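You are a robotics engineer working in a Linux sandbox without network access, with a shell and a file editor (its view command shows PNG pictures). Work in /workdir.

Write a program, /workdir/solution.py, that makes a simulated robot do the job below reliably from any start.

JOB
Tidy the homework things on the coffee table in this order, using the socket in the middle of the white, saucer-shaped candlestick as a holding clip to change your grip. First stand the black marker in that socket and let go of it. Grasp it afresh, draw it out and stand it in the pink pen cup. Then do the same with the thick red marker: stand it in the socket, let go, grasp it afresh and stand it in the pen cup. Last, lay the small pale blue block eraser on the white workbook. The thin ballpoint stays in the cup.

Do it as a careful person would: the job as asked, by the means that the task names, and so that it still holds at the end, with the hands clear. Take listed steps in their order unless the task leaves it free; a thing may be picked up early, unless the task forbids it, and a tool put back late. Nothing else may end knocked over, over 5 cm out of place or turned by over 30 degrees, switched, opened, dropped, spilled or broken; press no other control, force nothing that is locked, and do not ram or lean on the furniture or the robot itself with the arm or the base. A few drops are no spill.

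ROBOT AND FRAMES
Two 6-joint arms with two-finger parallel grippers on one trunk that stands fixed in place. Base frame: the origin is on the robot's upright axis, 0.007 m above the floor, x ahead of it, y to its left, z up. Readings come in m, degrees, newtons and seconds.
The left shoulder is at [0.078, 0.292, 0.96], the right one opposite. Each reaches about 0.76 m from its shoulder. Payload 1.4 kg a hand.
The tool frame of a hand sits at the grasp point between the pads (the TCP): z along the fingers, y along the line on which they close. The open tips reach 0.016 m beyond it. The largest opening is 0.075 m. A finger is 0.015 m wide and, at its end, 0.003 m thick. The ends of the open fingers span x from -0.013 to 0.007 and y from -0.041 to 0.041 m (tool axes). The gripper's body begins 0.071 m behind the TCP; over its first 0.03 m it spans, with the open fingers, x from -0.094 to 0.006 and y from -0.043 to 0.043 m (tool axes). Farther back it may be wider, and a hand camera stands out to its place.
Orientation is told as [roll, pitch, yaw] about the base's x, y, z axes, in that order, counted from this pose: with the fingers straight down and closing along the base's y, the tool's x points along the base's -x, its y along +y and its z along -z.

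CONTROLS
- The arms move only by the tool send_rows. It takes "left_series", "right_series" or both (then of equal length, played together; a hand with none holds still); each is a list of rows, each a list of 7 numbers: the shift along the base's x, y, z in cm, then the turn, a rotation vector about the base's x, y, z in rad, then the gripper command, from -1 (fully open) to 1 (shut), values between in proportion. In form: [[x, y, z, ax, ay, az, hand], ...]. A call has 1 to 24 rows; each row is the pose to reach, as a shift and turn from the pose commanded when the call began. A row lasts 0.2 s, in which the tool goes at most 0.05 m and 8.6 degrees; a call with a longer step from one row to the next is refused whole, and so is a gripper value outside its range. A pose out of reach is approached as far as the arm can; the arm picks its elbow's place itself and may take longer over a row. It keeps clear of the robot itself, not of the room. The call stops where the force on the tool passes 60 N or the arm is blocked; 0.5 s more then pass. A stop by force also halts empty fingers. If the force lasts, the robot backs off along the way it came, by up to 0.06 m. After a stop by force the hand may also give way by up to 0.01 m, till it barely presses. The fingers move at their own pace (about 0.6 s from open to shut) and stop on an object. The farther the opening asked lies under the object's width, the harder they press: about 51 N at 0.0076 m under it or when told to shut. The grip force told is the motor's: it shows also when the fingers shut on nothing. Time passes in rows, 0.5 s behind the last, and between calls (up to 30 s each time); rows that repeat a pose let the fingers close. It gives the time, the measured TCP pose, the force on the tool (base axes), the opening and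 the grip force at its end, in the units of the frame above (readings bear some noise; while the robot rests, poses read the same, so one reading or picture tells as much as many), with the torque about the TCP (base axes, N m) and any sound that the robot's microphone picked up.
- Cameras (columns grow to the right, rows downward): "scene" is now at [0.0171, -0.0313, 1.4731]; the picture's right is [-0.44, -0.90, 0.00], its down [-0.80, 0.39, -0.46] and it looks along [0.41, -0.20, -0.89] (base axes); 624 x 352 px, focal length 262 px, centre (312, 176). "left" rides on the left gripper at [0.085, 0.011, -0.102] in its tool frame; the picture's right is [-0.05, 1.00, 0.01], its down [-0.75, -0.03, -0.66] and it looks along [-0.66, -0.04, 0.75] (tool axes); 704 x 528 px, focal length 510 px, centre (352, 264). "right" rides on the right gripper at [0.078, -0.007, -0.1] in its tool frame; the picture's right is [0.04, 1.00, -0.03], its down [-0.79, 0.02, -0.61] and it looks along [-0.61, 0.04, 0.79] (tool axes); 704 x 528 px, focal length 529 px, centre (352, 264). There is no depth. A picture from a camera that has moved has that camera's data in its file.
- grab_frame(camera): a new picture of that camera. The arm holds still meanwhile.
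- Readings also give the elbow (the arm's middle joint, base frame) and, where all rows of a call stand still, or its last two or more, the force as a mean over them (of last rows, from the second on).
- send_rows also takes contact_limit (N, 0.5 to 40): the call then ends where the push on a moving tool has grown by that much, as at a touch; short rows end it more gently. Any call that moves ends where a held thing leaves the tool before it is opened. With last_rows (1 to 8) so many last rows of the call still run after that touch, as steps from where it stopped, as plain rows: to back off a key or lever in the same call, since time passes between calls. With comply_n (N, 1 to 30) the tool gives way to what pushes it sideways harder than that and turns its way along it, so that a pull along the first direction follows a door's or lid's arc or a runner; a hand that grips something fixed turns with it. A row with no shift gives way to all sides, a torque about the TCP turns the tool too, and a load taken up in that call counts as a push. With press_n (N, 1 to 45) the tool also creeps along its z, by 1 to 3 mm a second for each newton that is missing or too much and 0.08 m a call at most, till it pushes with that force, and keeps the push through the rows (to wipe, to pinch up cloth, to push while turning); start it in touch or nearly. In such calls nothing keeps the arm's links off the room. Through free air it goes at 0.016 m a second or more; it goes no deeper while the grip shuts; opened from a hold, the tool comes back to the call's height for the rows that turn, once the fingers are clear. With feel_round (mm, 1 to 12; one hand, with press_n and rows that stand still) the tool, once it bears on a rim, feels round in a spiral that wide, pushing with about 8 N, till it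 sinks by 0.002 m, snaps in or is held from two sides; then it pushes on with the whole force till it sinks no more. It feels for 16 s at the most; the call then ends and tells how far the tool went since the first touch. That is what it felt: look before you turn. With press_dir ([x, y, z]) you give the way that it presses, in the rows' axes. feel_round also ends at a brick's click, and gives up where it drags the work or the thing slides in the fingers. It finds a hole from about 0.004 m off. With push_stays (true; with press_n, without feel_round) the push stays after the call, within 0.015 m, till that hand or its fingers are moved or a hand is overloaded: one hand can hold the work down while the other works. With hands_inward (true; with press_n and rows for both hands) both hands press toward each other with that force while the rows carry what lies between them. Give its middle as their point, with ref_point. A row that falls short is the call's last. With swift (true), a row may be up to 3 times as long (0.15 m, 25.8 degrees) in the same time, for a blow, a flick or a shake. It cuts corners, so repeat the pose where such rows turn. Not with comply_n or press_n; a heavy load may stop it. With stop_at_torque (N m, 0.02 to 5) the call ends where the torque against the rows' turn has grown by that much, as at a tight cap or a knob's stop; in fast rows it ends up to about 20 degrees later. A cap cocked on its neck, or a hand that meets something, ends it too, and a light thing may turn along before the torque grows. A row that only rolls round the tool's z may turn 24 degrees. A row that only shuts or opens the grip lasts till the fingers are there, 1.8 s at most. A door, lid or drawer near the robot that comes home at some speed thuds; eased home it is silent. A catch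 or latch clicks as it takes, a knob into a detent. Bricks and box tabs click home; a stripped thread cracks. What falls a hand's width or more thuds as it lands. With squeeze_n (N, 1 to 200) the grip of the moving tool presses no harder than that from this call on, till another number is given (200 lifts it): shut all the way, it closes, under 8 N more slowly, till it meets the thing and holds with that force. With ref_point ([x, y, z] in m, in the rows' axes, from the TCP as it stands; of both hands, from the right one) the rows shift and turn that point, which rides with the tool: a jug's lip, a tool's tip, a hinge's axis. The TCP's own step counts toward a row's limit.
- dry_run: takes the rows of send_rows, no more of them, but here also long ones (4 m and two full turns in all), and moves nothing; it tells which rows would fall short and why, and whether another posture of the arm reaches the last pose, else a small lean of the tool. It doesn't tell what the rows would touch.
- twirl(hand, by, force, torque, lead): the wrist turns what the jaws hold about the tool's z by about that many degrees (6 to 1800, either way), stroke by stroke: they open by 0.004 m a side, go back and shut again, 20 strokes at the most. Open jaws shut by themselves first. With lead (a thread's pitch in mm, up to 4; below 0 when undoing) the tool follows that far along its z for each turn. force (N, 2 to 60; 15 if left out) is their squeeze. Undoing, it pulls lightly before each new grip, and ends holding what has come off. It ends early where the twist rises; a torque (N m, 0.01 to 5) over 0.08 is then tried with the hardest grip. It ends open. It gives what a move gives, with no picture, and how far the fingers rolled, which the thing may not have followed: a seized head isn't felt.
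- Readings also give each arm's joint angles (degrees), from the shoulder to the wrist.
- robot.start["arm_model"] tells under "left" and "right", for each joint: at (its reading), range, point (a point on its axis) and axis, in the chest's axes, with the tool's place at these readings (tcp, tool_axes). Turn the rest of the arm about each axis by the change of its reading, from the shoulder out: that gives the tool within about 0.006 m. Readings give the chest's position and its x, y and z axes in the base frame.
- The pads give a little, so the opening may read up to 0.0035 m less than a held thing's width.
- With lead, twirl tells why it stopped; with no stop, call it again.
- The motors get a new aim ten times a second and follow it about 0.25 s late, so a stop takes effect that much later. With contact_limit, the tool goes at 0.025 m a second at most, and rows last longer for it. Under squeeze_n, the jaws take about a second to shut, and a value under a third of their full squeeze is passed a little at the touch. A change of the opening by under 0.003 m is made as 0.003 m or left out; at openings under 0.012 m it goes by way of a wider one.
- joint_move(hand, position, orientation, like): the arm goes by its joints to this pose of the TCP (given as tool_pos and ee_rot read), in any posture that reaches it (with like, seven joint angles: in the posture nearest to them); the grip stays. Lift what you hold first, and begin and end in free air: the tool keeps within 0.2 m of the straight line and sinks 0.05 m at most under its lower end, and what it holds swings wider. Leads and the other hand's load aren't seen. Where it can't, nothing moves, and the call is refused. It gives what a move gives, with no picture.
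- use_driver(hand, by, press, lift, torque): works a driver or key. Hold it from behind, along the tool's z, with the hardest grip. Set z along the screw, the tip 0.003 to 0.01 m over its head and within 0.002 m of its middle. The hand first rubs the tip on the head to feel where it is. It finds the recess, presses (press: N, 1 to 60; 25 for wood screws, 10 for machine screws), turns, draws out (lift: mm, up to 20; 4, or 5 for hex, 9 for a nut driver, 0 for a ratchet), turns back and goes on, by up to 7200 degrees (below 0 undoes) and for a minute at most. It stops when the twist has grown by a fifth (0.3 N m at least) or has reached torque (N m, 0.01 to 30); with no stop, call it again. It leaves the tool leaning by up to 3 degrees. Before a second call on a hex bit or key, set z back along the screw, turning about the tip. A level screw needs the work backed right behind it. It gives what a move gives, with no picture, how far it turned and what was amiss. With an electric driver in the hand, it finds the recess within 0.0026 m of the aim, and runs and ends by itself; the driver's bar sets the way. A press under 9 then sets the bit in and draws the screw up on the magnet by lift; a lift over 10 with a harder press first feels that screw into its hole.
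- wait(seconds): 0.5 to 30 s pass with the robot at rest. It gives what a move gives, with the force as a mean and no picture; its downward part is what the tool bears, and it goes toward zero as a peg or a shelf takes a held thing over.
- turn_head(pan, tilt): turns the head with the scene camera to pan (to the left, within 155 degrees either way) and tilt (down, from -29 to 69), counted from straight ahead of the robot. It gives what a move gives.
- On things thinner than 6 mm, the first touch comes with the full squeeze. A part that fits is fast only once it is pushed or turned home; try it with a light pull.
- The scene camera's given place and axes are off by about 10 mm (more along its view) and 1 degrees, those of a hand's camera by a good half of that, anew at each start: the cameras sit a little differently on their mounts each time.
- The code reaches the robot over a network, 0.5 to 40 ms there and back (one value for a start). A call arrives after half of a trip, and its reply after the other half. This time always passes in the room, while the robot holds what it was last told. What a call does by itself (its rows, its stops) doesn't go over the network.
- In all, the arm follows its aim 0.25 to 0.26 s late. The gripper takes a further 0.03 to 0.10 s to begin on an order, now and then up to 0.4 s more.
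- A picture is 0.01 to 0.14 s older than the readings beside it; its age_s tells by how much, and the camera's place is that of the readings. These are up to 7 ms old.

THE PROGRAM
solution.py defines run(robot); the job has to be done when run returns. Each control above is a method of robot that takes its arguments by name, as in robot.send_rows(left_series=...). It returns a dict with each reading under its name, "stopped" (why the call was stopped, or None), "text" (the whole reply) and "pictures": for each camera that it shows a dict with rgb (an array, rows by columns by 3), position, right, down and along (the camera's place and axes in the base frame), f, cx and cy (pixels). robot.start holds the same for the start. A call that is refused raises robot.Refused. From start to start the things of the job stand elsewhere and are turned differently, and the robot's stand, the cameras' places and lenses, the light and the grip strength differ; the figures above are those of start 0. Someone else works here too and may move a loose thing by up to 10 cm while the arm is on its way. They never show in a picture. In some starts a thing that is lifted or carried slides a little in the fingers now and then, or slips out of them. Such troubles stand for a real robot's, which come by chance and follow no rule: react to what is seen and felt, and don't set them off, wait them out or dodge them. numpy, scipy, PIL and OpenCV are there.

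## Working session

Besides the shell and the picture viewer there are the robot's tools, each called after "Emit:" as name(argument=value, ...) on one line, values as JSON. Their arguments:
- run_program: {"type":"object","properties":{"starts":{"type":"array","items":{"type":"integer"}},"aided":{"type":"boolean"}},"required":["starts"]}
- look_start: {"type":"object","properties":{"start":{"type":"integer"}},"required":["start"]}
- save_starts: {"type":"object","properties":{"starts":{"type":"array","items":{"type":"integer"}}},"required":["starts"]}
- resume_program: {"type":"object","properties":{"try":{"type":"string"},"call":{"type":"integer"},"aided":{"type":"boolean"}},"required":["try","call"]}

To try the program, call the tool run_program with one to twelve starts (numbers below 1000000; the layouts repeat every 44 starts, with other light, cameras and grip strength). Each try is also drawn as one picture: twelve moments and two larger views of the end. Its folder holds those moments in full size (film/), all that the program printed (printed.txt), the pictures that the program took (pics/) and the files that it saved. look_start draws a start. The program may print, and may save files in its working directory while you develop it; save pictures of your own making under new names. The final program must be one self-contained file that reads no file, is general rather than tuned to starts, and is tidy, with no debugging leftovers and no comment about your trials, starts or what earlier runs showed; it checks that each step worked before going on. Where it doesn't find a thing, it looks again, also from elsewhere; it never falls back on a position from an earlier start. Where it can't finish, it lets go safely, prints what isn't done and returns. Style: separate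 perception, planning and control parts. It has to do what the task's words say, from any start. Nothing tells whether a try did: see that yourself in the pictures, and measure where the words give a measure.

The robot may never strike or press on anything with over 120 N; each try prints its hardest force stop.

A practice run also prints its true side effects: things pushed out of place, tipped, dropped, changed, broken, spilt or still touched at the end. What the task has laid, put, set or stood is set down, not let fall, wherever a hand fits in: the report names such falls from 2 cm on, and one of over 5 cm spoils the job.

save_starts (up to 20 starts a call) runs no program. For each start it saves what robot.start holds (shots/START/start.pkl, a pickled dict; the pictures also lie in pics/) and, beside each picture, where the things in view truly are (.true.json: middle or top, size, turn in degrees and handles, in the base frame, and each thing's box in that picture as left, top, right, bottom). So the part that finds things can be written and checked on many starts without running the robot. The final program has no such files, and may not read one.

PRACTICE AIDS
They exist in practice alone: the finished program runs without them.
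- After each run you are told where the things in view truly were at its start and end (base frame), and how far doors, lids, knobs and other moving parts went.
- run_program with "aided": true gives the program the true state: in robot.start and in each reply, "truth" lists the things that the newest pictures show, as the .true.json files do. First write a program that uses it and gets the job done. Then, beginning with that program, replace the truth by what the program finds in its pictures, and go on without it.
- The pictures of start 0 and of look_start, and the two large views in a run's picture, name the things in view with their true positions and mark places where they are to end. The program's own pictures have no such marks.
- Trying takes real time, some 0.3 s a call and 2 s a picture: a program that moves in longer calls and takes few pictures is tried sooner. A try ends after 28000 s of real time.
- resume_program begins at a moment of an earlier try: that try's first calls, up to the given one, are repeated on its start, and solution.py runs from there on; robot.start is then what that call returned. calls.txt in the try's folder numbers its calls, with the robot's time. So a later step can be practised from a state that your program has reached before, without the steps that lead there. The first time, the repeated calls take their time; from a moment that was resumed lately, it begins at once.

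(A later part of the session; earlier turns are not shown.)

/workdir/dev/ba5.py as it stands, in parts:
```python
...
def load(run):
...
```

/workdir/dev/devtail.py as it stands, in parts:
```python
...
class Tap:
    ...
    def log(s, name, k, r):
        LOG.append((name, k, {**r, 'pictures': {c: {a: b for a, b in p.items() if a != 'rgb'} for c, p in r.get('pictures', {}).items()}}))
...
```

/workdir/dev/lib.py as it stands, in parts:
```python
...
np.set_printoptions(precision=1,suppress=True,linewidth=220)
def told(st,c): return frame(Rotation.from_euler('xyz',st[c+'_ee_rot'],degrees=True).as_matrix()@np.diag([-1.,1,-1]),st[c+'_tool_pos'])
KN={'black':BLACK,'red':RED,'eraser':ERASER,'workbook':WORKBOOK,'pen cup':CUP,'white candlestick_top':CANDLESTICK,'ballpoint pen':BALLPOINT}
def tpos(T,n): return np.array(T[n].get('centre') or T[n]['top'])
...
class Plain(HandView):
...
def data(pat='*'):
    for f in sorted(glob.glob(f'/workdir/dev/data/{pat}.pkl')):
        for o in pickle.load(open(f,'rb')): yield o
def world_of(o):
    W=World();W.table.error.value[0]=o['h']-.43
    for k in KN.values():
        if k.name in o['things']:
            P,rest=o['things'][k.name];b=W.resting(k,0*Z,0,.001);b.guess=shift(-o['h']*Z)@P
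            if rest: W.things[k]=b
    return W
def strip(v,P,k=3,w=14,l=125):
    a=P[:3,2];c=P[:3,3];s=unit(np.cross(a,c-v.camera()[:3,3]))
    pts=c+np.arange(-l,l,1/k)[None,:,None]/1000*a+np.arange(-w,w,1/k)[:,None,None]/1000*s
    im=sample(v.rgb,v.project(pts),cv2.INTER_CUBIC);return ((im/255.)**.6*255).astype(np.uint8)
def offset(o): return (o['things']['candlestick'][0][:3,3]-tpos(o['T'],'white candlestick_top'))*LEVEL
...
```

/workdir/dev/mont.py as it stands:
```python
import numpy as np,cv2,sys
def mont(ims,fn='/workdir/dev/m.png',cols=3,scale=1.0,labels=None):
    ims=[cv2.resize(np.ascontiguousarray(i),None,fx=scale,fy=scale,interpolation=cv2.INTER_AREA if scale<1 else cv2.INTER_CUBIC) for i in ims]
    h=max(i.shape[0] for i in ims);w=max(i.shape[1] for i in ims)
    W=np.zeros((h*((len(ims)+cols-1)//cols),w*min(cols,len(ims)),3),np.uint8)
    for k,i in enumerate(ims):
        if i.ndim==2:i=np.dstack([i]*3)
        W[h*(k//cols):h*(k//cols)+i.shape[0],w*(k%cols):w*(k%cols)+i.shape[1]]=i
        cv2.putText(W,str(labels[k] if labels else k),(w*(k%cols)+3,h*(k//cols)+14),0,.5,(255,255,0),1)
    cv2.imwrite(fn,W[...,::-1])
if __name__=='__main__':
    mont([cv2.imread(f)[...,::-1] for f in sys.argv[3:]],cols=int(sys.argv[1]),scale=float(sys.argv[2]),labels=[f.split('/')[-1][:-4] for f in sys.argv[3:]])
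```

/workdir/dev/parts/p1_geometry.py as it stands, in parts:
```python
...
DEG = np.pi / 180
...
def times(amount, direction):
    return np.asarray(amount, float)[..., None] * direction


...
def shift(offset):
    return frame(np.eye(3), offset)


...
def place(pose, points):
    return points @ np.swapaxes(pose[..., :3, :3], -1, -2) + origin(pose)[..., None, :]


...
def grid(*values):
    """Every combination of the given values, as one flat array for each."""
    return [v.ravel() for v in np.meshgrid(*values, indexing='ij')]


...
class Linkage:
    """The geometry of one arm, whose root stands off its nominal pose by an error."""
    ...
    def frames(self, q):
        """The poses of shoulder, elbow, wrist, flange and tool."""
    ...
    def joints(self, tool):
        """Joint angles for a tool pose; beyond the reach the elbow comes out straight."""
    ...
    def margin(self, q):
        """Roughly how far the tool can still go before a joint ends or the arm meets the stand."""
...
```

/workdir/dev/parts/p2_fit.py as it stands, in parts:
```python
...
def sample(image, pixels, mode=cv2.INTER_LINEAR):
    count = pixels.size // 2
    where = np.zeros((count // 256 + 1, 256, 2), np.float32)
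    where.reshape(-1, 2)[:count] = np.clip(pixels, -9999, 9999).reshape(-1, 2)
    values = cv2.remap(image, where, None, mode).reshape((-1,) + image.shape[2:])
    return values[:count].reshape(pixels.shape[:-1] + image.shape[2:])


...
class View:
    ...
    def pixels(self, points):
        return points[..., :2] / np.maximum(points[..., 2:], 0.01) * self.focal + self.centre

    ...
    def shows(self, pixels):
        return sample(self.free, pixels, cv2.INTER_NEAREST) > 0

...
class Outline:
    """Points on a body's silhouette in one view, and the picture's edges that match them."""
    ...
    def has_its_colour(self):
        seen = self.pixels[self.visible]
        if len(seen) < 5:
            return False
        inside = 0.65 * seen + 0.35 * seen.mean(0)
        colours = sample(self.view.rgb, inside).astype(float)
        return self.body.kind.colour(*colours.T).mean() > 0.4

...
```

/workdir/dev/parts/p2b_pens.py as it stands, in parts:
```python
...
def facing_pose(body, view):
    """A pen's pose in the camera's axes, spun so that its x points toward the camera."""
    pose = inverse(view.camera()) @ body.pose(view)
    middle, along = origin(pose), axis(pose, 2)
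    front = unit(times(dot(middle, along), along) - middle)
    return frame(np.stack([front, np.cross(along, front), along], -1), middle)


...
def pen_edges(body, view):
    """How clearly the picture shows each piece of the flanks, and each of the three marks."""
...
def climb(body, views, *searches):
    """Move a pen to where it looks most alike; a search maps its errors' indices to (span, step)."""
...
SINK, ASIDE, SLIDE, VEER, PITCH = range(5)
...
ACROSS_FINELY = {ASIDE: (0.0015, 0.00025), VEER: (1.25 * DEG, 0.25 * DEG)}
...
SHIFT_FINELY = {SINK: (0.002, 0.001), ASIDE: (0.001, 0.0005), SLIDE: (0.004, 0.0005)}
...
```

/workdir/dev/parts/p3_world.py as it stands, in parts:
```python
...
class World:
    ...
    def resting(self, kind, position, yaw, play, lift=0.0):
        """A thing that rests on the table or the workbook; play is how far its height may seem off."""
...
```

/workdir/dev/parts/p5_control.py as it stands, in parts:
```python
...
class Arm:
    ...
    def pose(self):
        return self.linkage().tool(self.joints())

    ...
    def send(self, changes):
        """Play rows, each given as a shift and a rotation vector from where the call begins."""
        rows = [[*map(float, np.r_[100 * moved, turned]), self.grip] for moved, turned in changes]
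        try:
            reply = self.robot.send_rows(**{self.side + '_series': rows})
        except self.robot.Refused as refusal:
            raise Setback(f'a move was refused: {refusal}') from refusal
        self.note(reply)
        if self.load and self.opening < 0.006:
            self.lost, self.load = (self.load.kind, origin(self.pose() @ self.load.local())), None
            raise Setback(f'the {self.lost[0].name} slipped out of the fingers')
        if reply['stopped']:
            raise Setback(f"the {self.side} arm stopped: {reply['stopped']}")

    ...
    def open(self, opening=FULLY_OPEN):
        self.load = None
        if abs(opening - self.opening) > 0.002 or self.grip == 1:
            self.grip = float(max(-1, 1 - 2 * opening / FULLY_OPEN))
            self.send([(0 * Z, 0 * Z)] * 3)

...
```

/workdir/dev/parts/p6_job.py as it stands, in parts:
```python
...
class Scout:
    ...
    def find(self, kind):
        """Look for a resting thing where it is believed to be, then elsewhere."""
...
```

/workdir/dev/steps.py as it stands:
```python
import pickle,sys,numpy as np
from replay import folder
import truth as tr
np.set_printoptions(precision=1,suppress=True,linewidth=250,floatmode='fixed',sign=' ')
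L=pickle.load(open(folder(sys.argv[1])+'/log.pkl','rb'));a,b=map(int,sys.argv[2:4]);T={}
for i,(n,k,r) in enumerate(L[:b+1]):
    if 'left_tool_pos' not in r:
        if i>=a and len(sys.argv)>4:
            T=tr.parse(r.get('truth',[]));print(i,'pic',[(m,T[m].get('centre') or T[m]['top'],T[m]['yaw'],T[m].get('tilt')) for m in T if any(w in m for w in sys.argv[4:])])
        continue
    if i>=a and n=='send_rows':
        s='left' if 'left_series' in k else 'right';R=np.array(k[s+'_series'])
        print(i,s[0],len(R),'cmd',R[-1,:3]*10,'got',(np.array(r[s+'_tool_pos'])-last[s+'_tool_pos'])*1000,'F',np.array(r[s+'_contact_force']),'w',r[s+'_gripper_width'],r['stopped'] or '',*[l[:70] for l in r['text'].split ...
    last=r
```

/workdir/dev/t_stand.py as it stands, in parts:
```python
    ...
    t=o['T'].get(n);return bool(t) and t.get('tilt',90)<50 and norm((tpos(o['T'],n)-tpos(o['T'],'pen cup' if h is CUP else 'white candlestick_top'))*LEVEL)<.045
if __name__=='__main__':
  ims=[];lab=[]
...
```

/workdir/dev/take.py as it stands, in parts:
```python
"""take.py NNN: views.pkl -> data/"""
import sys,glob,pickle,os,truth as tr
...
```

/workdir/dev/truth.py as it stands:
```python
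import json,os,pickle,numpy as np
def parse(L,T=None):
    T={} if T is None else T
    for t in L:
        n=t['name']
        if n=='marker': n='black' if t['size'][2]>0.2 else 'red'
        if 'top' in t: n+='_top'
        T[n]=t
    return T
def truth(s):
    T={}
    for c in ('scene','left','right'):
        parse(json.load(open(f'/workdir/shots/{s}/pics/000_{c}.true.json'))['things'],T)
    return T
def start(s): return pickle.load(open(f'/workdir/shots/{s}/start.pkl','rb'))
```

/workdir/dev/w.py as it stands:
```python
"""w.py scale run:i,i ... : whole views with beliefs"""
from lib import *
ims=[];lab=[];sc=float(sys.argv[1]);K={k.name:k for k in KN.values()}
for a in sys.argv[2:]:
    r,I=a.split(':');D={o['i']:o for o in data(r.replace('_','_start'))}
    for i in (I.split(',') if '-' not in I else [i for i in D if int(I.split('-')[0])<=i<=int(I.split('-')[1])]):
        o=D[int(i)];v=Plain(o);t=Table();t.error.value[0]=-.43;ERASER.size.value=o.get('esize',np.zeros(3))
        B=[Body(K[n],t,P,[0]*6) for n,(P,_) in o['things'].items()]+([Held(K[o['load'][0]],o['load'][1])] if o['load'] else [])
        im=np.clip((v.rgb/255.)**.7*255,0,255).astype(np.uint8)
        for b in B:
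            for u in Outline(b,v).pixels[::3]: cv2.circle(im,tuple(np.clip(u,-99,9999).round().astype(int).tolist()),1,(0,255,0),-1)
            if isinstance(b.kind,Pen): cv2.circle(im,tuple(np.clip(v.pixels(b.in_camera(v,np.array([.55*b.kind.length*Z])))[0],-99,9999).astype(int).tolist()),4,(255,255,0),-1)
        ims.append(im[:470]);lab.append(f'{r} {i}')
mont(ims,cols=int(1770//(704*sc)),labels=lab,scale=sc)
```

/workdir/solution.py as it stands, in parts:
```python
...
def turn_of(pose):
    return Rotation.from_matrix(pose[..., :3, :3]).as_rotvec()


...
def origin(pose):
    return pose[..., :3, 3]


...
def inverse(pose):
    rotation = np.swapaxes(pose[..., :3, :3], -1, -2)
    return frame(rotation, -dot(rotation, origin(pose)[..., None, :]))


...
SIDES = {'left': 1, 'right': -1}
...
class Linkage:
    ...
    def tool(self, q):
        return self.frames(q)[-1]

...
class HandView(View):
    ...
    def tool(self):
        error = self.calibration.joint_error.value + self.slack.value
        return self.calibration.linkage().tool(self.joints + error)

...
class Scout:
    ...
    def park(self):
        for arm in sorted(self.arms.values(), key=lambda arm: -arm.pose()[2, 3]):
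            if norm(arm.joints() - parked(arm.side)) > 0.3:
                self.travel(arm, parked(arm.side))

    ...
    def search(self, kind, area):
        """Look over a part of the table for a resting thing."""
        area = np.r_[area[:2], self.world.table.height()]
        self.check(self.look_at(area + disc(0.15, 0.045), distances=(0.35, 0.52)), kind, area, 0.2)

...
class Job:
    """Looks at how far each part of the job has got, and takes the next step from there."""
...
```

```bash
cd /workdir/dev && export OMP_NUM_THREADS=1 && python3 w.py .5 014_7:57-76 014_7:144,168,185,337,341 014_8:53-62 014_8:236-241
```

```text
(no output)
```

View /workdir/dev/m.png

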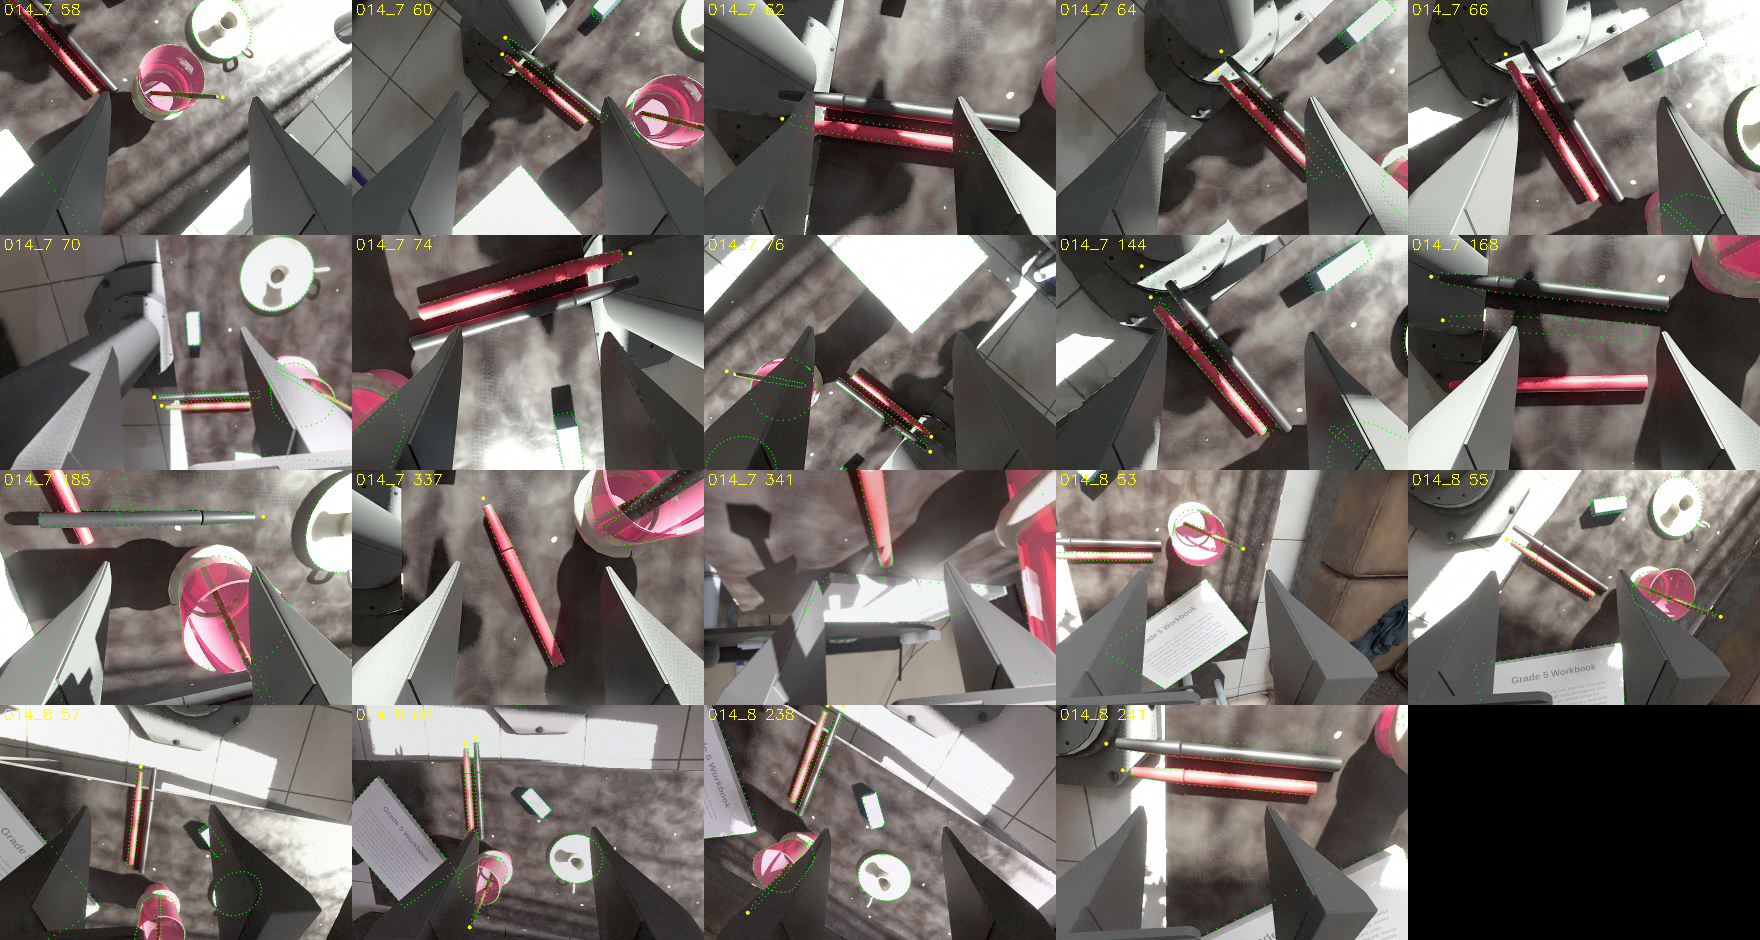

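```bash
cd /workdir/dev && export OMP_NUM_THREADS=1 && cat t_pen.py | head -40; cat > s1.py <<'EOF'
from lib import *
def true_pen(o,W,n):
    t=o['T'][n];p=tpos(o['T'],n)+offset(o);return W.resting(KN[n],p,(t['yaw']-90)*DEG,.003)
if __name__=='__main__':
  ims=[];lab=[]
  for a in sys.argv[1:]:
    r,I=a.split(':');D={o['i']:o for o in data(r.replace('_','_start'))}
    for i in I.split(','):
        o=D[int(i)];v=Plain(o);W=world_of(o);b=true_pen(o,W,'black');climb(b,[v],ACROSS_FINELY,SHIFT_FINELY)
        f,m=pen_edges(b,v);print(r,i,'%.2f'%b.score,(f*10).round(),(m*10).round(),b.error.value[:3]*1e3,Outline(b,v).has_its_colour())
        ims.append(strip(v,b.pose(),w=18));lab.append(i)
  mont(ims,cols=2,labels=lab)
EOF
python3 s1.py 014_7:60,62,64,66,70,74,76,144 014_8:55,57,60,62,238,241
```

```text
from lib import *
ims=[];lab=[];n=0
for o in data(sys.argv[2] if len(sys.argv)>2 else '*'):
    name=sys.argv[1];k=KN[name];t=o['T'].get(name)
    if not t or t.get('tilt',0)<85 or o['load']: continue
    v=Plain(o);W=world_of(o);tb=W.resting(k,t['centre']+offset(o),np.radians(t['yaw']-90),.001);vis=Outline(tb,v).visible.mean()
    if vis<.55: continue
    W.things.pop(k,0);t0=time.time();b=W.detect_pen(v,k,tb.position()+.03*X,.15,least=0);dt=time.time()-t0
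    d=origin(v.camera())-tb.position();s=f"{o['run'][1:]} {o['i']:3d} vis {vis:.1f} d {norm(d):.2f} el {np.degrees(np.arcsin(unit(d)[2])):.0f} "
    if b is None: print(s,'none');continue
    e=inverse(footing(tb))@footing(b);rest=[c.score for c in W.debug if norm(c.position()-b.position())>.005 or dot(axis(c.pose(),2),axis(b.pose(),2))<0]
    fl,mk=pen_edges(b,v)
    print(s,e[:2,3]*1000,'%.1f'%(turn_of(e)[2]/DEG),'score %.2f next %.2f'%(b.score,max(rest+[0])),fl,mk,'%.1fs'%dt)
    im=strip(v,b.pose());L=int((125-k.length*500)*3);im[:12,[L,-L]]=(0,255,0);im[[21,63],:25]=(0,255,0);ims.append(im);lab.append(f"        {o['run'][9:]} {o['i']}")
mont(ims,cols=3,scale=.7,labels=lab)
014_7 60 0.60 [8. 8. 8. 8. 7. 8. 4. 7.] [nan  6.  8.] [ 0.  1. -2.] False
014_7 62 0.66 [7. 8. 7. 9. 6. 7. 3. 7.] [8. 6. 7.] [2.  2.5 1. ] False
014_7 64 0.56 [nan nan  8.  8.  7.  8.  8.  8.] [nan  7.  7.] [-1.   2.  -1.5] False
014_7 66 0.76 [7. 9. 7. 8. 7. 8. 8. 8.] [8. 7. 7.] [ 2.   1.5 -1. ] False
014_7 70 0.62 [7. 8. 7. 9. 7. 9. 7. 6.] [nan  7.  7.] [ 1.   2.5 -2.5] True
014_7 74 0.73 [8. 9. 7. 8. 7. 8. 7. 8.] [8. 6. 7.] [ 1.   0.8 -1. ] False
014_7 76 0.67 [8. 8. 8. 8. 6. 8. 3. 7.] [7. 7. 7.] [ 0.  2. -1.] False
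014_7 144 0.74 [8. 8. 8. 8. 7. 8. 3. 8.] [8. 6. 9.] [ 0.   1.7 -2.5] False
014_8 55 0.68 [8. 5. 8. 7. 8. 8. 6. 8.] [6. 6. 8.] [0.  0.2 0.5] False
014_8 57 0.73 [8. 7. 8. 8. 8. 7. 8. 6.] [7. 6. 8.] [1.  0.5 0. ] False
014_8 60 0.74 [8. 8. 7. 8. 8. 8. 6. 8.] [8. 8. 7.] [0.  0.  0.5] TrueTraceback (most recent call last):
  File "/workdir/dev/s1.py", line 9, in <module>
    o=D[int(i)];v=Plain(o);W=world_of(o);b=true_pen(o,W,'black');climb(b,[v],ACROSS_FINELY,SHIFT_FINELY)
      ~^^^^^^^^
KeyError: 62
```

View /workdir/dev/m.png

```text
The path /workdir/dev/m.png does not exist. Please provide a valid path.
```

```bash
cd /workdir/dev && export OMP_NUM_THREADS=1 && cat > s2.py <<'EOF'
from s1 import *
R={};ims=[];lab=[]
for o in data('01[34]*'):
    if o['load']: continue
    v=None
    for n in('black','red'):
        t=o['T'].get(n)
        if not t or t.get('tilt',0)<88 or n not in o['fresh']: continue
        v=v or Plain(o);W=world_of(o);b=true_pen(o,W,n)
        if Outline(b,v).visible.mean()<.7: continue
        climb(b,[v],{ASIDE:(.004,.0005),VEER:(DEG,.5*DEG)},SHIFT_FINELY,ACROSS_FINELY)
        z,y=grid(np.linspace(-.45,.45,12)*b.kind.length,np.linspace(-.55,.55,5)*b.kind.radius)
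        px=v.pixels(place(facing_pose(b,v),times(y,Y)+times(z,Z))).reshape(12,5,2);c=sample(v.rgb,px).astype(float)[v.shows(px).all(1)]
        R.setdefault((n,o['run']),[]).append((b.score,c,o['i']))
pickle.dump(R,open('cols.pkl','wb'))
EOF
python3 s2.py; cat > s3.py <<'EOF'
from lib import *
R=pickle.load(open('cols.pkl','rb'))
for (n,r),L in sorted(R.items()):
    f=lambda fn,k:np.array([(fn(*np.moveaxis(c,-1,0)).sum(1)>=k).mean() for s,c,i in L])
    q=lambda a:'%.2f/%.2f/%.2f'%(a.min(),np.median(a),a.max())
    print(n,r[1:4]+r[9:],len(L),'score',q(np.array([s for s,c,i in L])),'grey1',q(f(greyish,1)),'red3',q(f(reddish,3)),'red2',q(f(reddish,2)))
EOF
python3 s3.py
```

```text
Traceback (most recent call last):
  File "/workdir/dev/s2.py", line 8, in <module>
    if not t or t.get('tilt',0)<88 or n not in o['fresh']: continue
                                               ~^^^^^^^^^
KeyError: 'fresh'
Traceback (most recent call last):
  File "/workdir/dev/s3.py", line 2, in <module>
    R=pickle.load(open('cols.pkl','rb'))
                  ~~~~^^^^^^^^^^^^^^^^^
FileNotFoundError: [Errno 2] No such file or directory: 'cols.pkl'
```

```bash
cd /workdir/dev && export OMP_NUM_THREADS=1 && sed -i "s/o\['fresh'\]/o.get('fresh',[n])/" s2.py && python3 s2.py && python3 s3.py
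```

```text
black 13_0 7 score 0.50/0.70/0.75 grey1 1.00/1.00/1.00 red3 0.00/0.00/0.00 red2 0.00/0.00/0.67
black 13_16 10 score 0.45/0.57/0.72 grey1 1.00/1.00/1.00 red3 0.00/0.00/0.00 red2 0.00/0.00/0.00
black 13_2 16 score 0.34/0.59/0.74 grey1 1.00/1.00/1.00 red3 0.00/0.00/0.00 red2 0.00/0.00/0.00
black 13_4 14 score 0.42/0.60/0.75 grey1 1.00/1.00/1.00 red3 0.00/0.00/0.00 red2 0.00/0.00/0.00
black 14_1 12 score 0.47/0.65/0.77 grey1 0.92/1.00/1.00 red3 0.00/0.00/0.08 red2 0.00/0.00/0.08
black 14_10 9 score 0.39/0.65/0.70 grey1 1.00/1.00/1.00 red3 0.00/0.00/0.00 red2 0.00/0.00/0.00
black 14_11 6 score 0.40/0.72/0.80 grey1 0.82/1.00/1.00 red3 0.00/0.00/0.18 red2 0.00/0.00/0.18
black 14_2 9 score 0.49/0.55/0.74 grey1 1.00/1.00/1.00 red3 0.00/0.00/0.00 red2 0.00/0.00/0.00
black 14_4 9 score 0.43/0.59/0.73 grey1 1.00/1.00/1.00 red3 0.00/0.00/0.00 red2 0.00/0.00/0.00
black 14_7 36 score 0.22/0.71/0.78 grey1 0.80/1.00/1.00 red3 0.00/0.00/0.20 red2 0.00/0.10/0.58
black 14_8 47 score 0.41/0.65/0.76 grey1 1.00/1.00/1.00 red3 0.00/0.00/0.40 red2 0.00/0.00/0.90
black 14_9 9 score 0.48/0.62/0.75 grey1 1.00/1.00/1.00 red3 0.00/0.00/0.00 red2 0.00/0.00/0.00
red 13_0 10 score 0.59/0.80/0.86 grey1 0.00/0.00/0.00 red3 0.64/1.00/1.00 red2 1.00/1.00/1.00
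red 13_16 13 score 0.58/0.68/0.84 grey1 0.00/0.00/0.00 red3 1.00/1.00/1.00 red2 1.00/1.00/1.00
red 13_2 24 score 0.52/0.69/0.79 grey1 0.00/0.00/0.09 red3 0.08/1.00/1.00 red2 0.40/1.00/1.00
red 13_4 42 score 0.47/0.76/0.86 grey1 0.00/0.00/0.10 red3 1.00/1.00/1.00 red2 1.00/1.00/1.00
red 14_1 45 score 0.45/0.81/0.86 grey1 0.00/0.00/0.11 red3 1.00/1.00/1.00 red2 1.00/1.00/1.00
red 14_10 14 score 0.55/0.72/0.83 grey1 0.00/0.00/0.00 red3 1.00/1.00/1.00 red2 1.00/1.00/1.00
red 14_11 7 score 0.65/0.79/0.84 grey1 0.00/0.00/0.00 red3 1.00/1.00/1.00 red2 1.00/1.00/1.00
red 14_2 10 score 0.53/0.66/0.80 grey1 0.00/0.00/0.08 red3 0.40/0.96/1.00 red2 0.40/1.00/1.00
red 14_4 13 score 0.59/0.75/0.84 grey1 0.00/0.00/0.08 red3 1.00/1.00/1.00 red2 1.00/1.00/1.00
red 14_7 40 score 0.57/0.77/0.85 grey1 0.00/0.00/0.11 red3 0.78/1.00/1.00 red2 0.89/1.00/1.00
red 14_8 48 score 0.46/0.74/0.82 grey1 0.00/0.00/0.08 red3 0.18/0.83/1.00 red2 0.27/1.00/1.00
red 14_9 10 score 0.59/0.79/0.82 grey1 0.00/0.00/0.00 red3 1.00/1.00/1.00 red2 1.00/1.00/1.00
```

```bash
cd /workdir/dev && export OMP_NUM_THREADS=1 && python3 steps.py 014_start7 155 162; echo; python3 steps.py 014_start7 172 179; echo; python3 steps.py 014_start7 342 350; echo; python3 steps.py 014_start7 467 474; python3 w.py .5 014_7:146,152,154,168,171,341,359,466
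```

```text
155 r 3 cmd [ 0.0  0.0  0.0] got [ 0.3 -0.2  0.0] F [-0.5 -1.0 -1.3] w 0.023 
156 r 4 cmd [ -9.6  -8.7 -28.3] got [ -2.9  -2.0 -23.5] F [ 0.5 -0.3  2.8] w 0.023 
157 r 3 cmd [ -3.6   0.5 -10.8] got [ -2.4   1.6 -10.5] F [-0.6 -0.8  2.1] w 0.023 
158 r 4 cmd [  4.4  -0.7 -20.2] got [  1.9   1.7 -13.7] F [ 0.3 -0.7 11.0] w 0.023 
159 r 2 cmd [-0.1 -0.9 -4.2] got [ 0.4 -0.2 -0.3] F [-1.6 -1.7 16.8] w 0.023 
160 r 2 cmd [ 0.0 -0.1  3.6] got [-0.1  0.5  0.2] F [  0.9   1.0  11.0] w 0.023 
161 r 4 cmd [ 0.0  0.0  0.0] got [ 1.8  0.9 -3.7] F [ 0.2 -0.1  4.0] w 0.0 
162 r 3 cmd [ 0.0  0.0  0.0] got [ 0.8  1.2  1.0] F [ 0.0 -0.4  1.5] w 0.023 

172 r 3 cmd [ 0.0  0.0  0.0] got [ 0.2  0.2  0.0] F [-0.3 -0.4 -1.8] w 0.0358 
173 r 4 cmd [ -6.8 -11.8 -29.0] got [ -2.3  -5.0 -24.2] F [-1.1 -0.5  3.3] w 0.0358 
174 r 3 cmd [  0.9   4.3 -10.2] got [  1.6   4.8 -10.1] F [-0.5 -1.4  1.7] w 0.0358 
175 r 4 cmd [ -1.3   0.1 -19.3] got [ -1.3   0.1 -15.0] F [ 0.0 -0.8  2.6] w 0.0358  right hand out of reach, approached as far as the arm can: row 3 (row 
176 r 2 cmd [ 0.0  0.1 -3.7] got [ 0.0  0.0  0.0] F [ 0.7 -1.4  2.4] w 0.0358  right hand out of reach, approached as far as the arm can: row 2 (row 
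177 r 2 cmd [ 0.0 -0.1  3.4] got [-2.1 -2.7  0.0] F [ 0.2 -0.5 -0.5] w 0.0358 
178 r 4 cmd [ 0.0  0.0  0.0] got [ 0.0  1.1  0.3] F [ 0.9  0.0 -0.3] w 0.011 
179 r 6 cmd [  8.0   5.6  57.1] got [ 4.2 -0.3 53.6] F [-0.6  0.3 -3.2] w 0.011 

342 l 3 cmd [ 0.0  0.0  0.0] got [ 0.0  1.3 -0.8] F [ 0.1 -0.4  1.5] w 0.036 
343 l 4 cmd [ -0.1  -1.1 -18.9] got [  0.3   1.3 -19.0] F [-2.1  1.6  3.8] w 0.036 
344 l 3 cmd [  3.8   1.7 -13.6] got [  3.1   0.2 -12.6] F [ 0.0 -1.0  0.4] w 0.036 
345 l 4 cmd [ -3.0  -0.9 -19.7] got [ -0.8  -0.7 -17.6] F [-1.4  2.0  4.0] w 0.036 
346 l 2 cmd [-0.1  0.2 -3.1] got [ 0.0  0.0  0.1] F [-1.5  1.9  3.6] w 0.036  left hand out of reach, approached as far as the arm can: row 2 (row 2
347 l 2 cmd [-0.1  0.1 -3.0] got [ 0.0  0.0  0.0] F [-0.6  3.0  3.9] w 0.036  left hand out of reach, approached as far as the arm can: row 2 (row 2
348 l 2 cmd [ 0.0  0.1  5.4] got [-4.2  6.8 -2.8] F [ 2.0 -1.1 -3.3] w 0.036 
349 l 4 cmd [ 0.0  0.0  0.0] got [-0.4  0.4 -0.2] F [-0.1 -2.0  0.4] w 0.0124 
350 l 6 cmd [ 6.8 -8.2 61.2] got [ 4.1 -3.9 55.5] F [ 1.6 -2.3 -4.9] w 0.0124 

467 r 3 cmd [ 0.0  0.0  0.0] got [-0.7  0.5  0.1] F [-0.7 -1.0  2.4] w 0.045 
468 r 4 cmd [  8.9   1.1 -16.6] got [  6.1   1.5 -15.8] F [ 0.0 -2.6  3.3] w 0.045 
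469 r 3 cmd [ -8.8  -1.2 -14.4] got [ -6.4  -2.7 -14.9] F [-0.7 -2.1  3.3] w 0.045 
470 r 4 cmd [  4.3   3.0 -18.7] got [  3.0   2.6 -16.3] F [-0.9 -1.3  4.0] w 0.045 
471 r 2 cmd [-0.5 -0.1 -3.1] got [ 0.0  0.1  0.0] F [-1.1 -2.7  3.5] w 0.045  right hand out of reach, approached as far as the arm can: row 2 (row 
472 r 2 cmd [-0.5 -0.2 -3.1] got [ 0.0  0.0  0.0] F [-1.4 -2.4  4.3] w 0.045  right hand out of reach, approached as far as the arm can: row 2 (row 
473 r 2 cmd [ 0.1 -0.1  5.6] got [-4.2 -7.7 -2.1] F [ 2.3  2.1 -6.3] w 0.045 
474 r 4 cmd [ 0.0  0.0  0.0] got [ 0.1  0.3  0.3] F [ 1.6  0.5  0.1] w 0.0194 
```

View /workdir/dev/m.png

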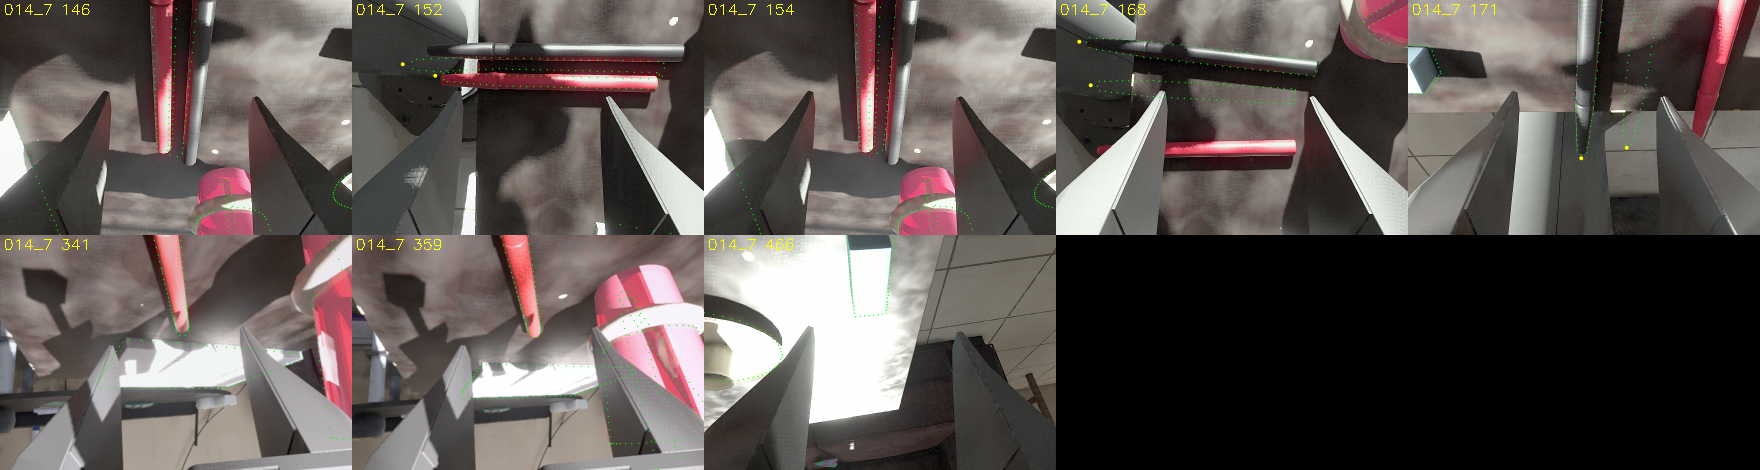

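```bash
cd /workdir/dev && export OMP_NUM_THREADS=1 && cat > reach.py <<'EOF'
from lib import *
for d in sorted(glob.glob(f'/workdir/runs/{sys.argv[1]}*/log.pkl')):
    L=pickle.load(open(d,'rb'));last=-9;V=os.path.exists(d[:-7]+'views.pkl') and pickle.load(open(d[:-7]+'views.pkl','rb'))
    for i,(n,k,r) in enumerate(L):
        t=[l for l in r.get('text','').split('\n') if 'out of reach' in l or 'leant' in l]
        if t and n=='send_rows':
            s='left' if 'left_series' in k else 'right';K=Linkage(s);q=K.joints(told(r,s))
            if i>last+2:
                o=[o for o in V if o['side']==s and o['i']<i][-1:] if V else 0
                rr=o and [x for _,_,x in L[:o[0]['i']+1] if s+'_tool_pos' in x][-1]
                print(d[14:-8],i,s[0],q/DEG,'m %.0f'%(K.margin(q)*1e3),'err',o and (o[0]['q']-K.joints(told(rr,s)))/DEG,t[0][t[0].find('(')+1:][:int(sys.argv[2])])
            last=i
EOF
python3 reach.py '01[2-4]' 130
```

```text
012_start0 58 r [ 57.2 101.1  67.2  -2.8 -32.8  51.8] m 24 err 0 row 2: the arm would meet the robot's body; short by 0.003 m and 0.0 degrees)
012_start23 74 r [ 58.1 103.9  43.6  23.5 -60.4 -94.3] m 11 err 0 row 2: the arm would meet the robot's body; short by 0.003 m and 0.0 degrees)
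014_start1 32 r [ 58.4  46.6  83.9  47.5  -9.5 101.7] m 36 err [ 0.1  0.2  0.2 -0.3 -0.3  0. ] row 13: the arm would meet the robot's body; short by 0.013 m and 4.0 degrees)
014_start7 110 l [-63.1  54.1  73.2  76.3  10.4   4.7] m 67 err [ 0.1  0.2  0.2 -0.2 -0.3  0. ] row 22: the arm would meet the robot's body; short by 0.011 m and 3.0 degrees)
014_start7 175 r [  59.4   95.5   83.9    1.9    5.5 -113.2] m 11 err [-0.1  0.2  0.   0.   0.1  0. ] row 3: the arm would meet the robot's body; short by 0.004 m and 0.0 degrees)
014_start7 346 l [-58.1 101.1  62.5 -22.4  -6.9   6.7] m 20 err [0.1 0.2 0.1 0.4 0.1 0. ] row 2: the arm would meet the robot's body; short by 0.003 m and 0.0 degrees)
014_start7 471 r [ 60.1  99.5  59.7  -0.   18.3 -17.5] m 16 err [-0.1  0.2  0.1  0.3 -0.2 -0. ] row 2: the arm would meet the robot's body; short by 0.003 m and 0.0 degrees)
```

```bash
cd /workdir && grep -l dry_run dev/*.py runs/*/solution.py | head; f=$(grep -l dry_run runs/*/solution.py | tail -1); tail -32 $f | cut -c1-190; head -c 900 $(dirname $f)/printed.txt; ls $(dirname $f)
```

```text
runs/007_start0/solution.py
def fk(side,q):
    s=1 if side=='left' else -1;q=np.radians(q)
    Z=rv([0,0,-s*q[0]]);a=q[1];b=q[1]+q[3]-np.radians(13.76);c=q[1]+q[3]+q[4]
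    W=Z@[.02+.264*np.sin(a)+.2522*np.sin(b)+.074*np.sin(c),0,.264*np.cos(a)+.2522*np.cos(b)+.074*np.cos(c)]+[.06,.3*s,.96]
    R=Z@rv([0,c,0])@rv([-s*(q[5]-np.pi/2),0,0])@rv([0,0,-s*q[6]])
    return W+.044*R[:,0]+.1663*R[:,2],R
def jgo(r,h,p,R):
    p0,R0=r.pose(h);q0=ik(h,p0,R0)[0];q1=ik(h,p,R)[0]
    for n in range(1,99):
        P=[fk(h,q0+(q1-q0)*i/n) for i in range(n+1)]
        if all(np.linalg.norm(a[0]-b[0])<.04 and Rot.from_matrix(a[1]@b[1].T).magnitude()<np.radians(8) for a,b in zip(P,P[1:])):break
    for i in range(0,n,24):
        rows=[[float(x) for x in[*((a-P[i][0])*100),*Rot.from_matrix(b@P[i][1].T).as_rotvec(),r.g[h]]] for a,b in P[i+1:i+25]]
        r.log('move',r.r.send_rows(**{h+'_series':rows}))
    p0,R0=r.pose(h);return np.r_[(p0-p)*1000,np.degrees(Rot.from_matrix(R0@R.T).as_rotvec())]
def run(robot):
    r=Rob(robot);O=[]
    jgo(r,'right',np.array([0.3,-0.5,0.78]),ori(-40,10,0))
    p0,R0=r.pose('left')
    def dry(tag,Q):
        rows=[]
        for q in Q:
            a,b=fk('left',q);rows.append([float(x) for x in[*((a-p0)*100),*Rot.from_matrix(b@R0.T).as_rotvec(),-1]])
        try: o=robot.dry_run(left_series=rows);o.pop('truth',0)
        except robot.Refused as e: o={'text':'REF'+str(e)}
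        O.append((tag,Q,o))
    for q1 in(-60,-40,-20,0,10,20,30,40,45,50,55,60,65,70,80):
        dry(('q2',q1),[[q1,60,0,79,15,90,0]]+[[q1,q2,0,130-q2+14,15,90,0] for q2 in np.arange(85,118.1,1.5)])
    for q1 in(30,45,55,60,65,70,75):
        for q2 in(40,65,85,95):
            dry(('q3',q1,q2),[[q1,q2,0,f-q2+13.76,-10,90,0] for f in np.linspace(116,185,24)])
    pickle.dump(O,open('log.pkl','wb'));print(O[3][2])
{'stopped': None, 'text': 'every row is in reach', 'every row is in reach': '', 'pictures': {}}
calls.txt
film
film.png
log.pkl
pics
printed.txt
solution.py
```

View /workdir/runs/014_start7/film.png

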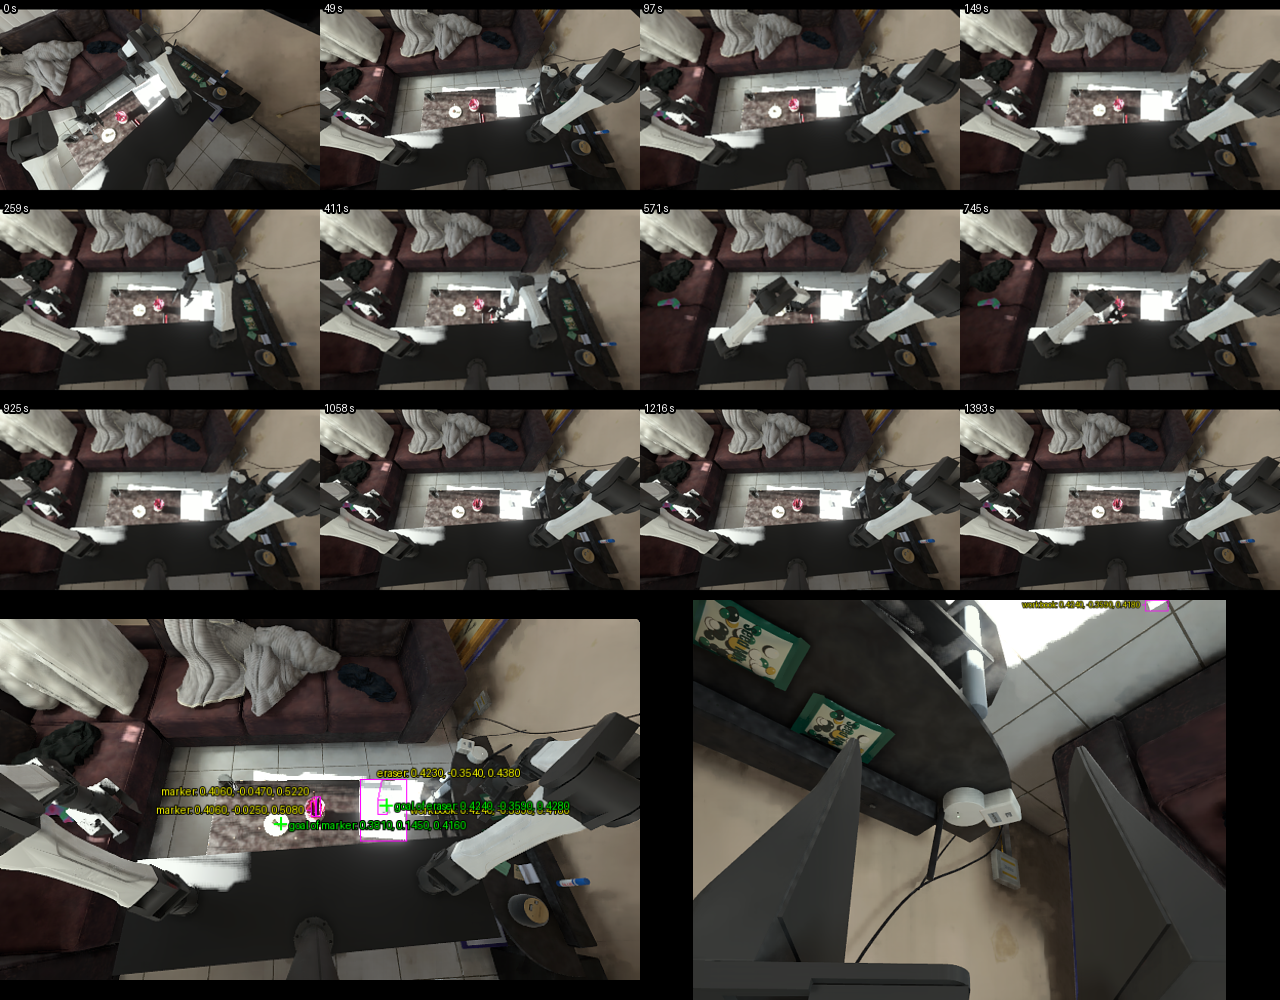

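```bash
cd /workdir/dev && cat > probe_tail.py <<'EOF'

import pickle,re
def run(robot):
    job=Job(robot);job.scout.park();O=[];rng=np.random.default_rng(1)
    def dry(arm,q,azs):
        s=SIDES[arm.side];K=arm.calibration.nominal;q0=arm.told_joints+arm.lag;start=K.tool(q0)
        Q=np.array([np.r_[-s*a*DEG,q] for a in azs]);Q=np.vstack([np.linspace(q0,Q[0],5)[1:-1],Q]);P=K.tool(Q)
        rows=[[*map(float,np.r_[100*m,t]),-1] for m,t in zip(origin(P)-origin(start),turn_of(P@inverse(start)))]
        try: t=robot.dry_run(**{arm.side+'_series':rows})['text']
        except robot.Refused as e: t='REF '+str(e)
        m=re.search(r'rows? (\d+)',t)
        return (int(m[1])-4 if m else None),t
    def probe(side,tag,q):
        arm=job.arms[side];azs=np.arange(30,91,3.);k,t=dry(arm,q,azs);lim=None
        if k is not None and k>0:
            fine=np.linspace(azs[k]-4,azs[k],11);k2,t=dry(arm,q,fine)
            if k2 is not None and k2>=0: lim=fine[k2]
        O.append((side,tag,q,k,lim,t))
    for sh in list(range(30,80,10))+list(range(80,119,3)):
        for el in range(15,126,12): probe('left','A',np.array([sh,el,np.clip(120-sh-el,-70,70),0,0])*DEG)
    n=0
    while n<500:
        q=rng.uniform([25,20,-70,-75,-118],[112,124,98,75,118])*DEG;T=Linkage('left').tool(np.r_[0,q])
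        if .41<T[2,3]<.85 and T[2,2]<-.2: n+=1;probe('left' if n%4 else 'right','B',q)
    pickle.dump(O,open('probe.pkl','wb'))
EOF
cat parts/p*.py probe_tail.py > ../solution.py
```

```text
(no output)
```

Emit:
run_program(starts=[7], aided=true)

```text
start 7: the program ran to its end; ended at 9 s after 1294 calls; force stops 0; side effects: none; picture: runs/015_start7/film.png
truly, at the start (base frame, m): marker middle [0.247, -0.076, 0.418], turned -92.0 degrees; white candlestick top [0.393, 0.144, 0.416], turned -2.0 degrees; marker middle [0.243, -0.101, 0.418], turned -92.0 degrees; workbook middle [0.424, -0.359, 0.418], turned -8.0 degrees; ballpoint pen middle [0.425, -0.032, 0.498], turned -83.0 degrees; enamel candlestick middle [0.406, 0.144, 0.428], turned -2.0 degrees; pen cup middle [0.406, -0.035, 0.474], turned -82.0 degrees; coffee table middle [0.397, 0.004, 0.203], turned -93.0 degrees; glass middle [0.567, 0.361, 0.476], turned -92.0 degrees
truly, at the end (base frame, m): marker middle [0.247, -0.076, 0.418], turned -92.0 degrees; white candlestick top [0.393, 0.144, 0.416], turned -2.0 degrees; marker middle [0.243, -0.101, 0.418], turned -92.0 degrees; workbook middle [0.424, -0.359, 0.418], turned -8.0 degrees
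```

```bash
cd /workdir/dev && cp ../runs/015_start7/probe.pkl . && python3 -c "
import pickle,numpy as np
O=pickle.load(open('probe.pkl','rb'));A=[o for o in O if o[1]=='A'];print(A[95][5])
for i in range(0,len(A),10): print('%3.0f'%np.degrees(A[i][2][0]),' '.join('%5.1f'%o[4] if o[4] else '%5s'%('k%s'%o[3] if o[3] is not None else '-') for o in A[i:i+10]))
B=[o for o in O if o[1]=='B'];print(len(B),sum(o[4] is not None for o in B),sum(o[3] is None for o in B))"
```

```text
left hand would fall short: row 8, 9, 10, 11, 12, 13, 14 (row 8: the arm would meet the robot's body; short by 0.004 m and 0.0 degrees; no clear posture reaches the last pose from here; it does with the tool turned by [-3.0, 7.0, -13.0] degrees about the base axes)
 30     -     -     -     -  81.2  80.2  80.6  74.2  69.2  66.6
 40     -  80.6  78.6  78.2  78.6  78.2  74.6  70.8  69.0  66.6
 50  76.8  76.4  77.6  78.6  78.0  73.4  72.2  71.2  64.0  55.8
 60  77.2  79.0  80.2  76.0  74.2  73.4  68.6  64.0  59.2  51.0
 70  81.0  78.6  75.6  75.0  71.6  69.0  66.0  62.2  55.8  45.6
 80  76.0  76.0  73.8  71.6  70.0  67.8  65.2  61.4  54.6  38.2
 83  76.0  76.0  72.6  71.6  69.6  67.8  65.6  61.4  54.6  37.4
 86  76.0  74.2  72.6  71.2  69.6  67.8  65.6  61.8  54.6    k2
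 89  76.4  73.4  72.2  70.8  69.0  67.4  65.2  61.8  55.0  36.0
 92  74.2  73.0  71.6  70.0  68.2  66.6  64.8  61.4  55.4  35.6
 95  73.4  72.6  70.8  69.0  67.4   k12  61.4  58.8  55.8  35.2
 98  73.4  71.2  69.6  68.2  63.6  60.0  57.6  55.8    k8  35.6
101  71.6  70.0  68.6  61.4  59.2  57.2  55.8  54.6  53.2    k2
104  58.4  60.6  60.0  58.4  57.0  55.8  55.0  53.6  52.4  37.8
107  55.0  56.2  56.6  56.6  56.2  55.4  54.0  52.8  51.2  44.0
110  53.6  54.2  54.2  54.6  54.6  54.6  53.2  52.0  50.2  47.0
113  52.4  52.8  52.8  53.2  53.2  53.2  52.4  50.6  49.0  48.0
116  50.2  51.0  51.0  51.0  51.2  51.2  51.0  49.4  48.0  46.4
500 431 0
```

```bash
cd /workdir/dev && export OMP_NUM_THREADS=1 && cat > pr1.py <<'EOF'
from lib import *
O=[o for o in pickle.load(open('probe.pkl','rb')) if o[4] is not None and "robot's body" in o[5]];K=Linkage('left')
Q=np.array([np.r_[-o[4]*DEG,o[2]] for o in O]);F=K.frames(Q);tag=np.array([o[1] for o in O])
if __name__=='__main__':
  import collections,re;print(collections.Counter(re.sub(r'[\d.]+','',o[5][o[5].find('('):].split(';')[0]) for o in pickle.load(open('probe.pkl','rb'))))
  P=np.stack([origin(f) for f in F[:4]]+[origin(F[4]@shift([-.044,0,-.07])),origin(F[4])],1);C=origin(F[4]@shift([.08,0,-.1]))
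  ims=[]
  for t in 'AB':
   for j in(2,1):
    im=np.full((800,420,3),255,np.uint8);f=lambda p:(int((p[0]+.0)*1000),int((1.2-p[2])*1000) if j==2 else int(400-p[1]*1000))
    for g in np.arange(-.4,1.3,.1): cv2.line(im,f([0,g,g]),f([.5,g,g]),(200,200,200));cv2.putText(im,'%.1f'%g,f([0,g,g]),0,.4,(0,0,0));cv2.line(im,(int(g*1000),0),(int(g*1000),800),(200,200,200))
    for p,c in zip(P[tag==t],C[tag==t]):
        for k,col in zip(range(1,5),[(0,0,255),(0,160,0),(255,0,0),(255,160,0)]): cv2.line(im,f(p[k]),f(p[k+1]),col)
        cv2.circle(im,f(c),2,(0,0,0),-1)
    ims.append(im)
  mont(ims,cols=4)
EOF
python3 pr1.py
```

```text
Counter({"(row : the arm would meet the robot's body": 578, '(row : joint  at its end ( is at the shoulder)': 47, '(row : the arm would meet the other arm': 19, 'h': 14, '(row : the arm is stretched': 11, "(row : the arm can't take that pose from this posture": 8, '(row : joint ,  at its end ( is at the shoulder)': 3})
```

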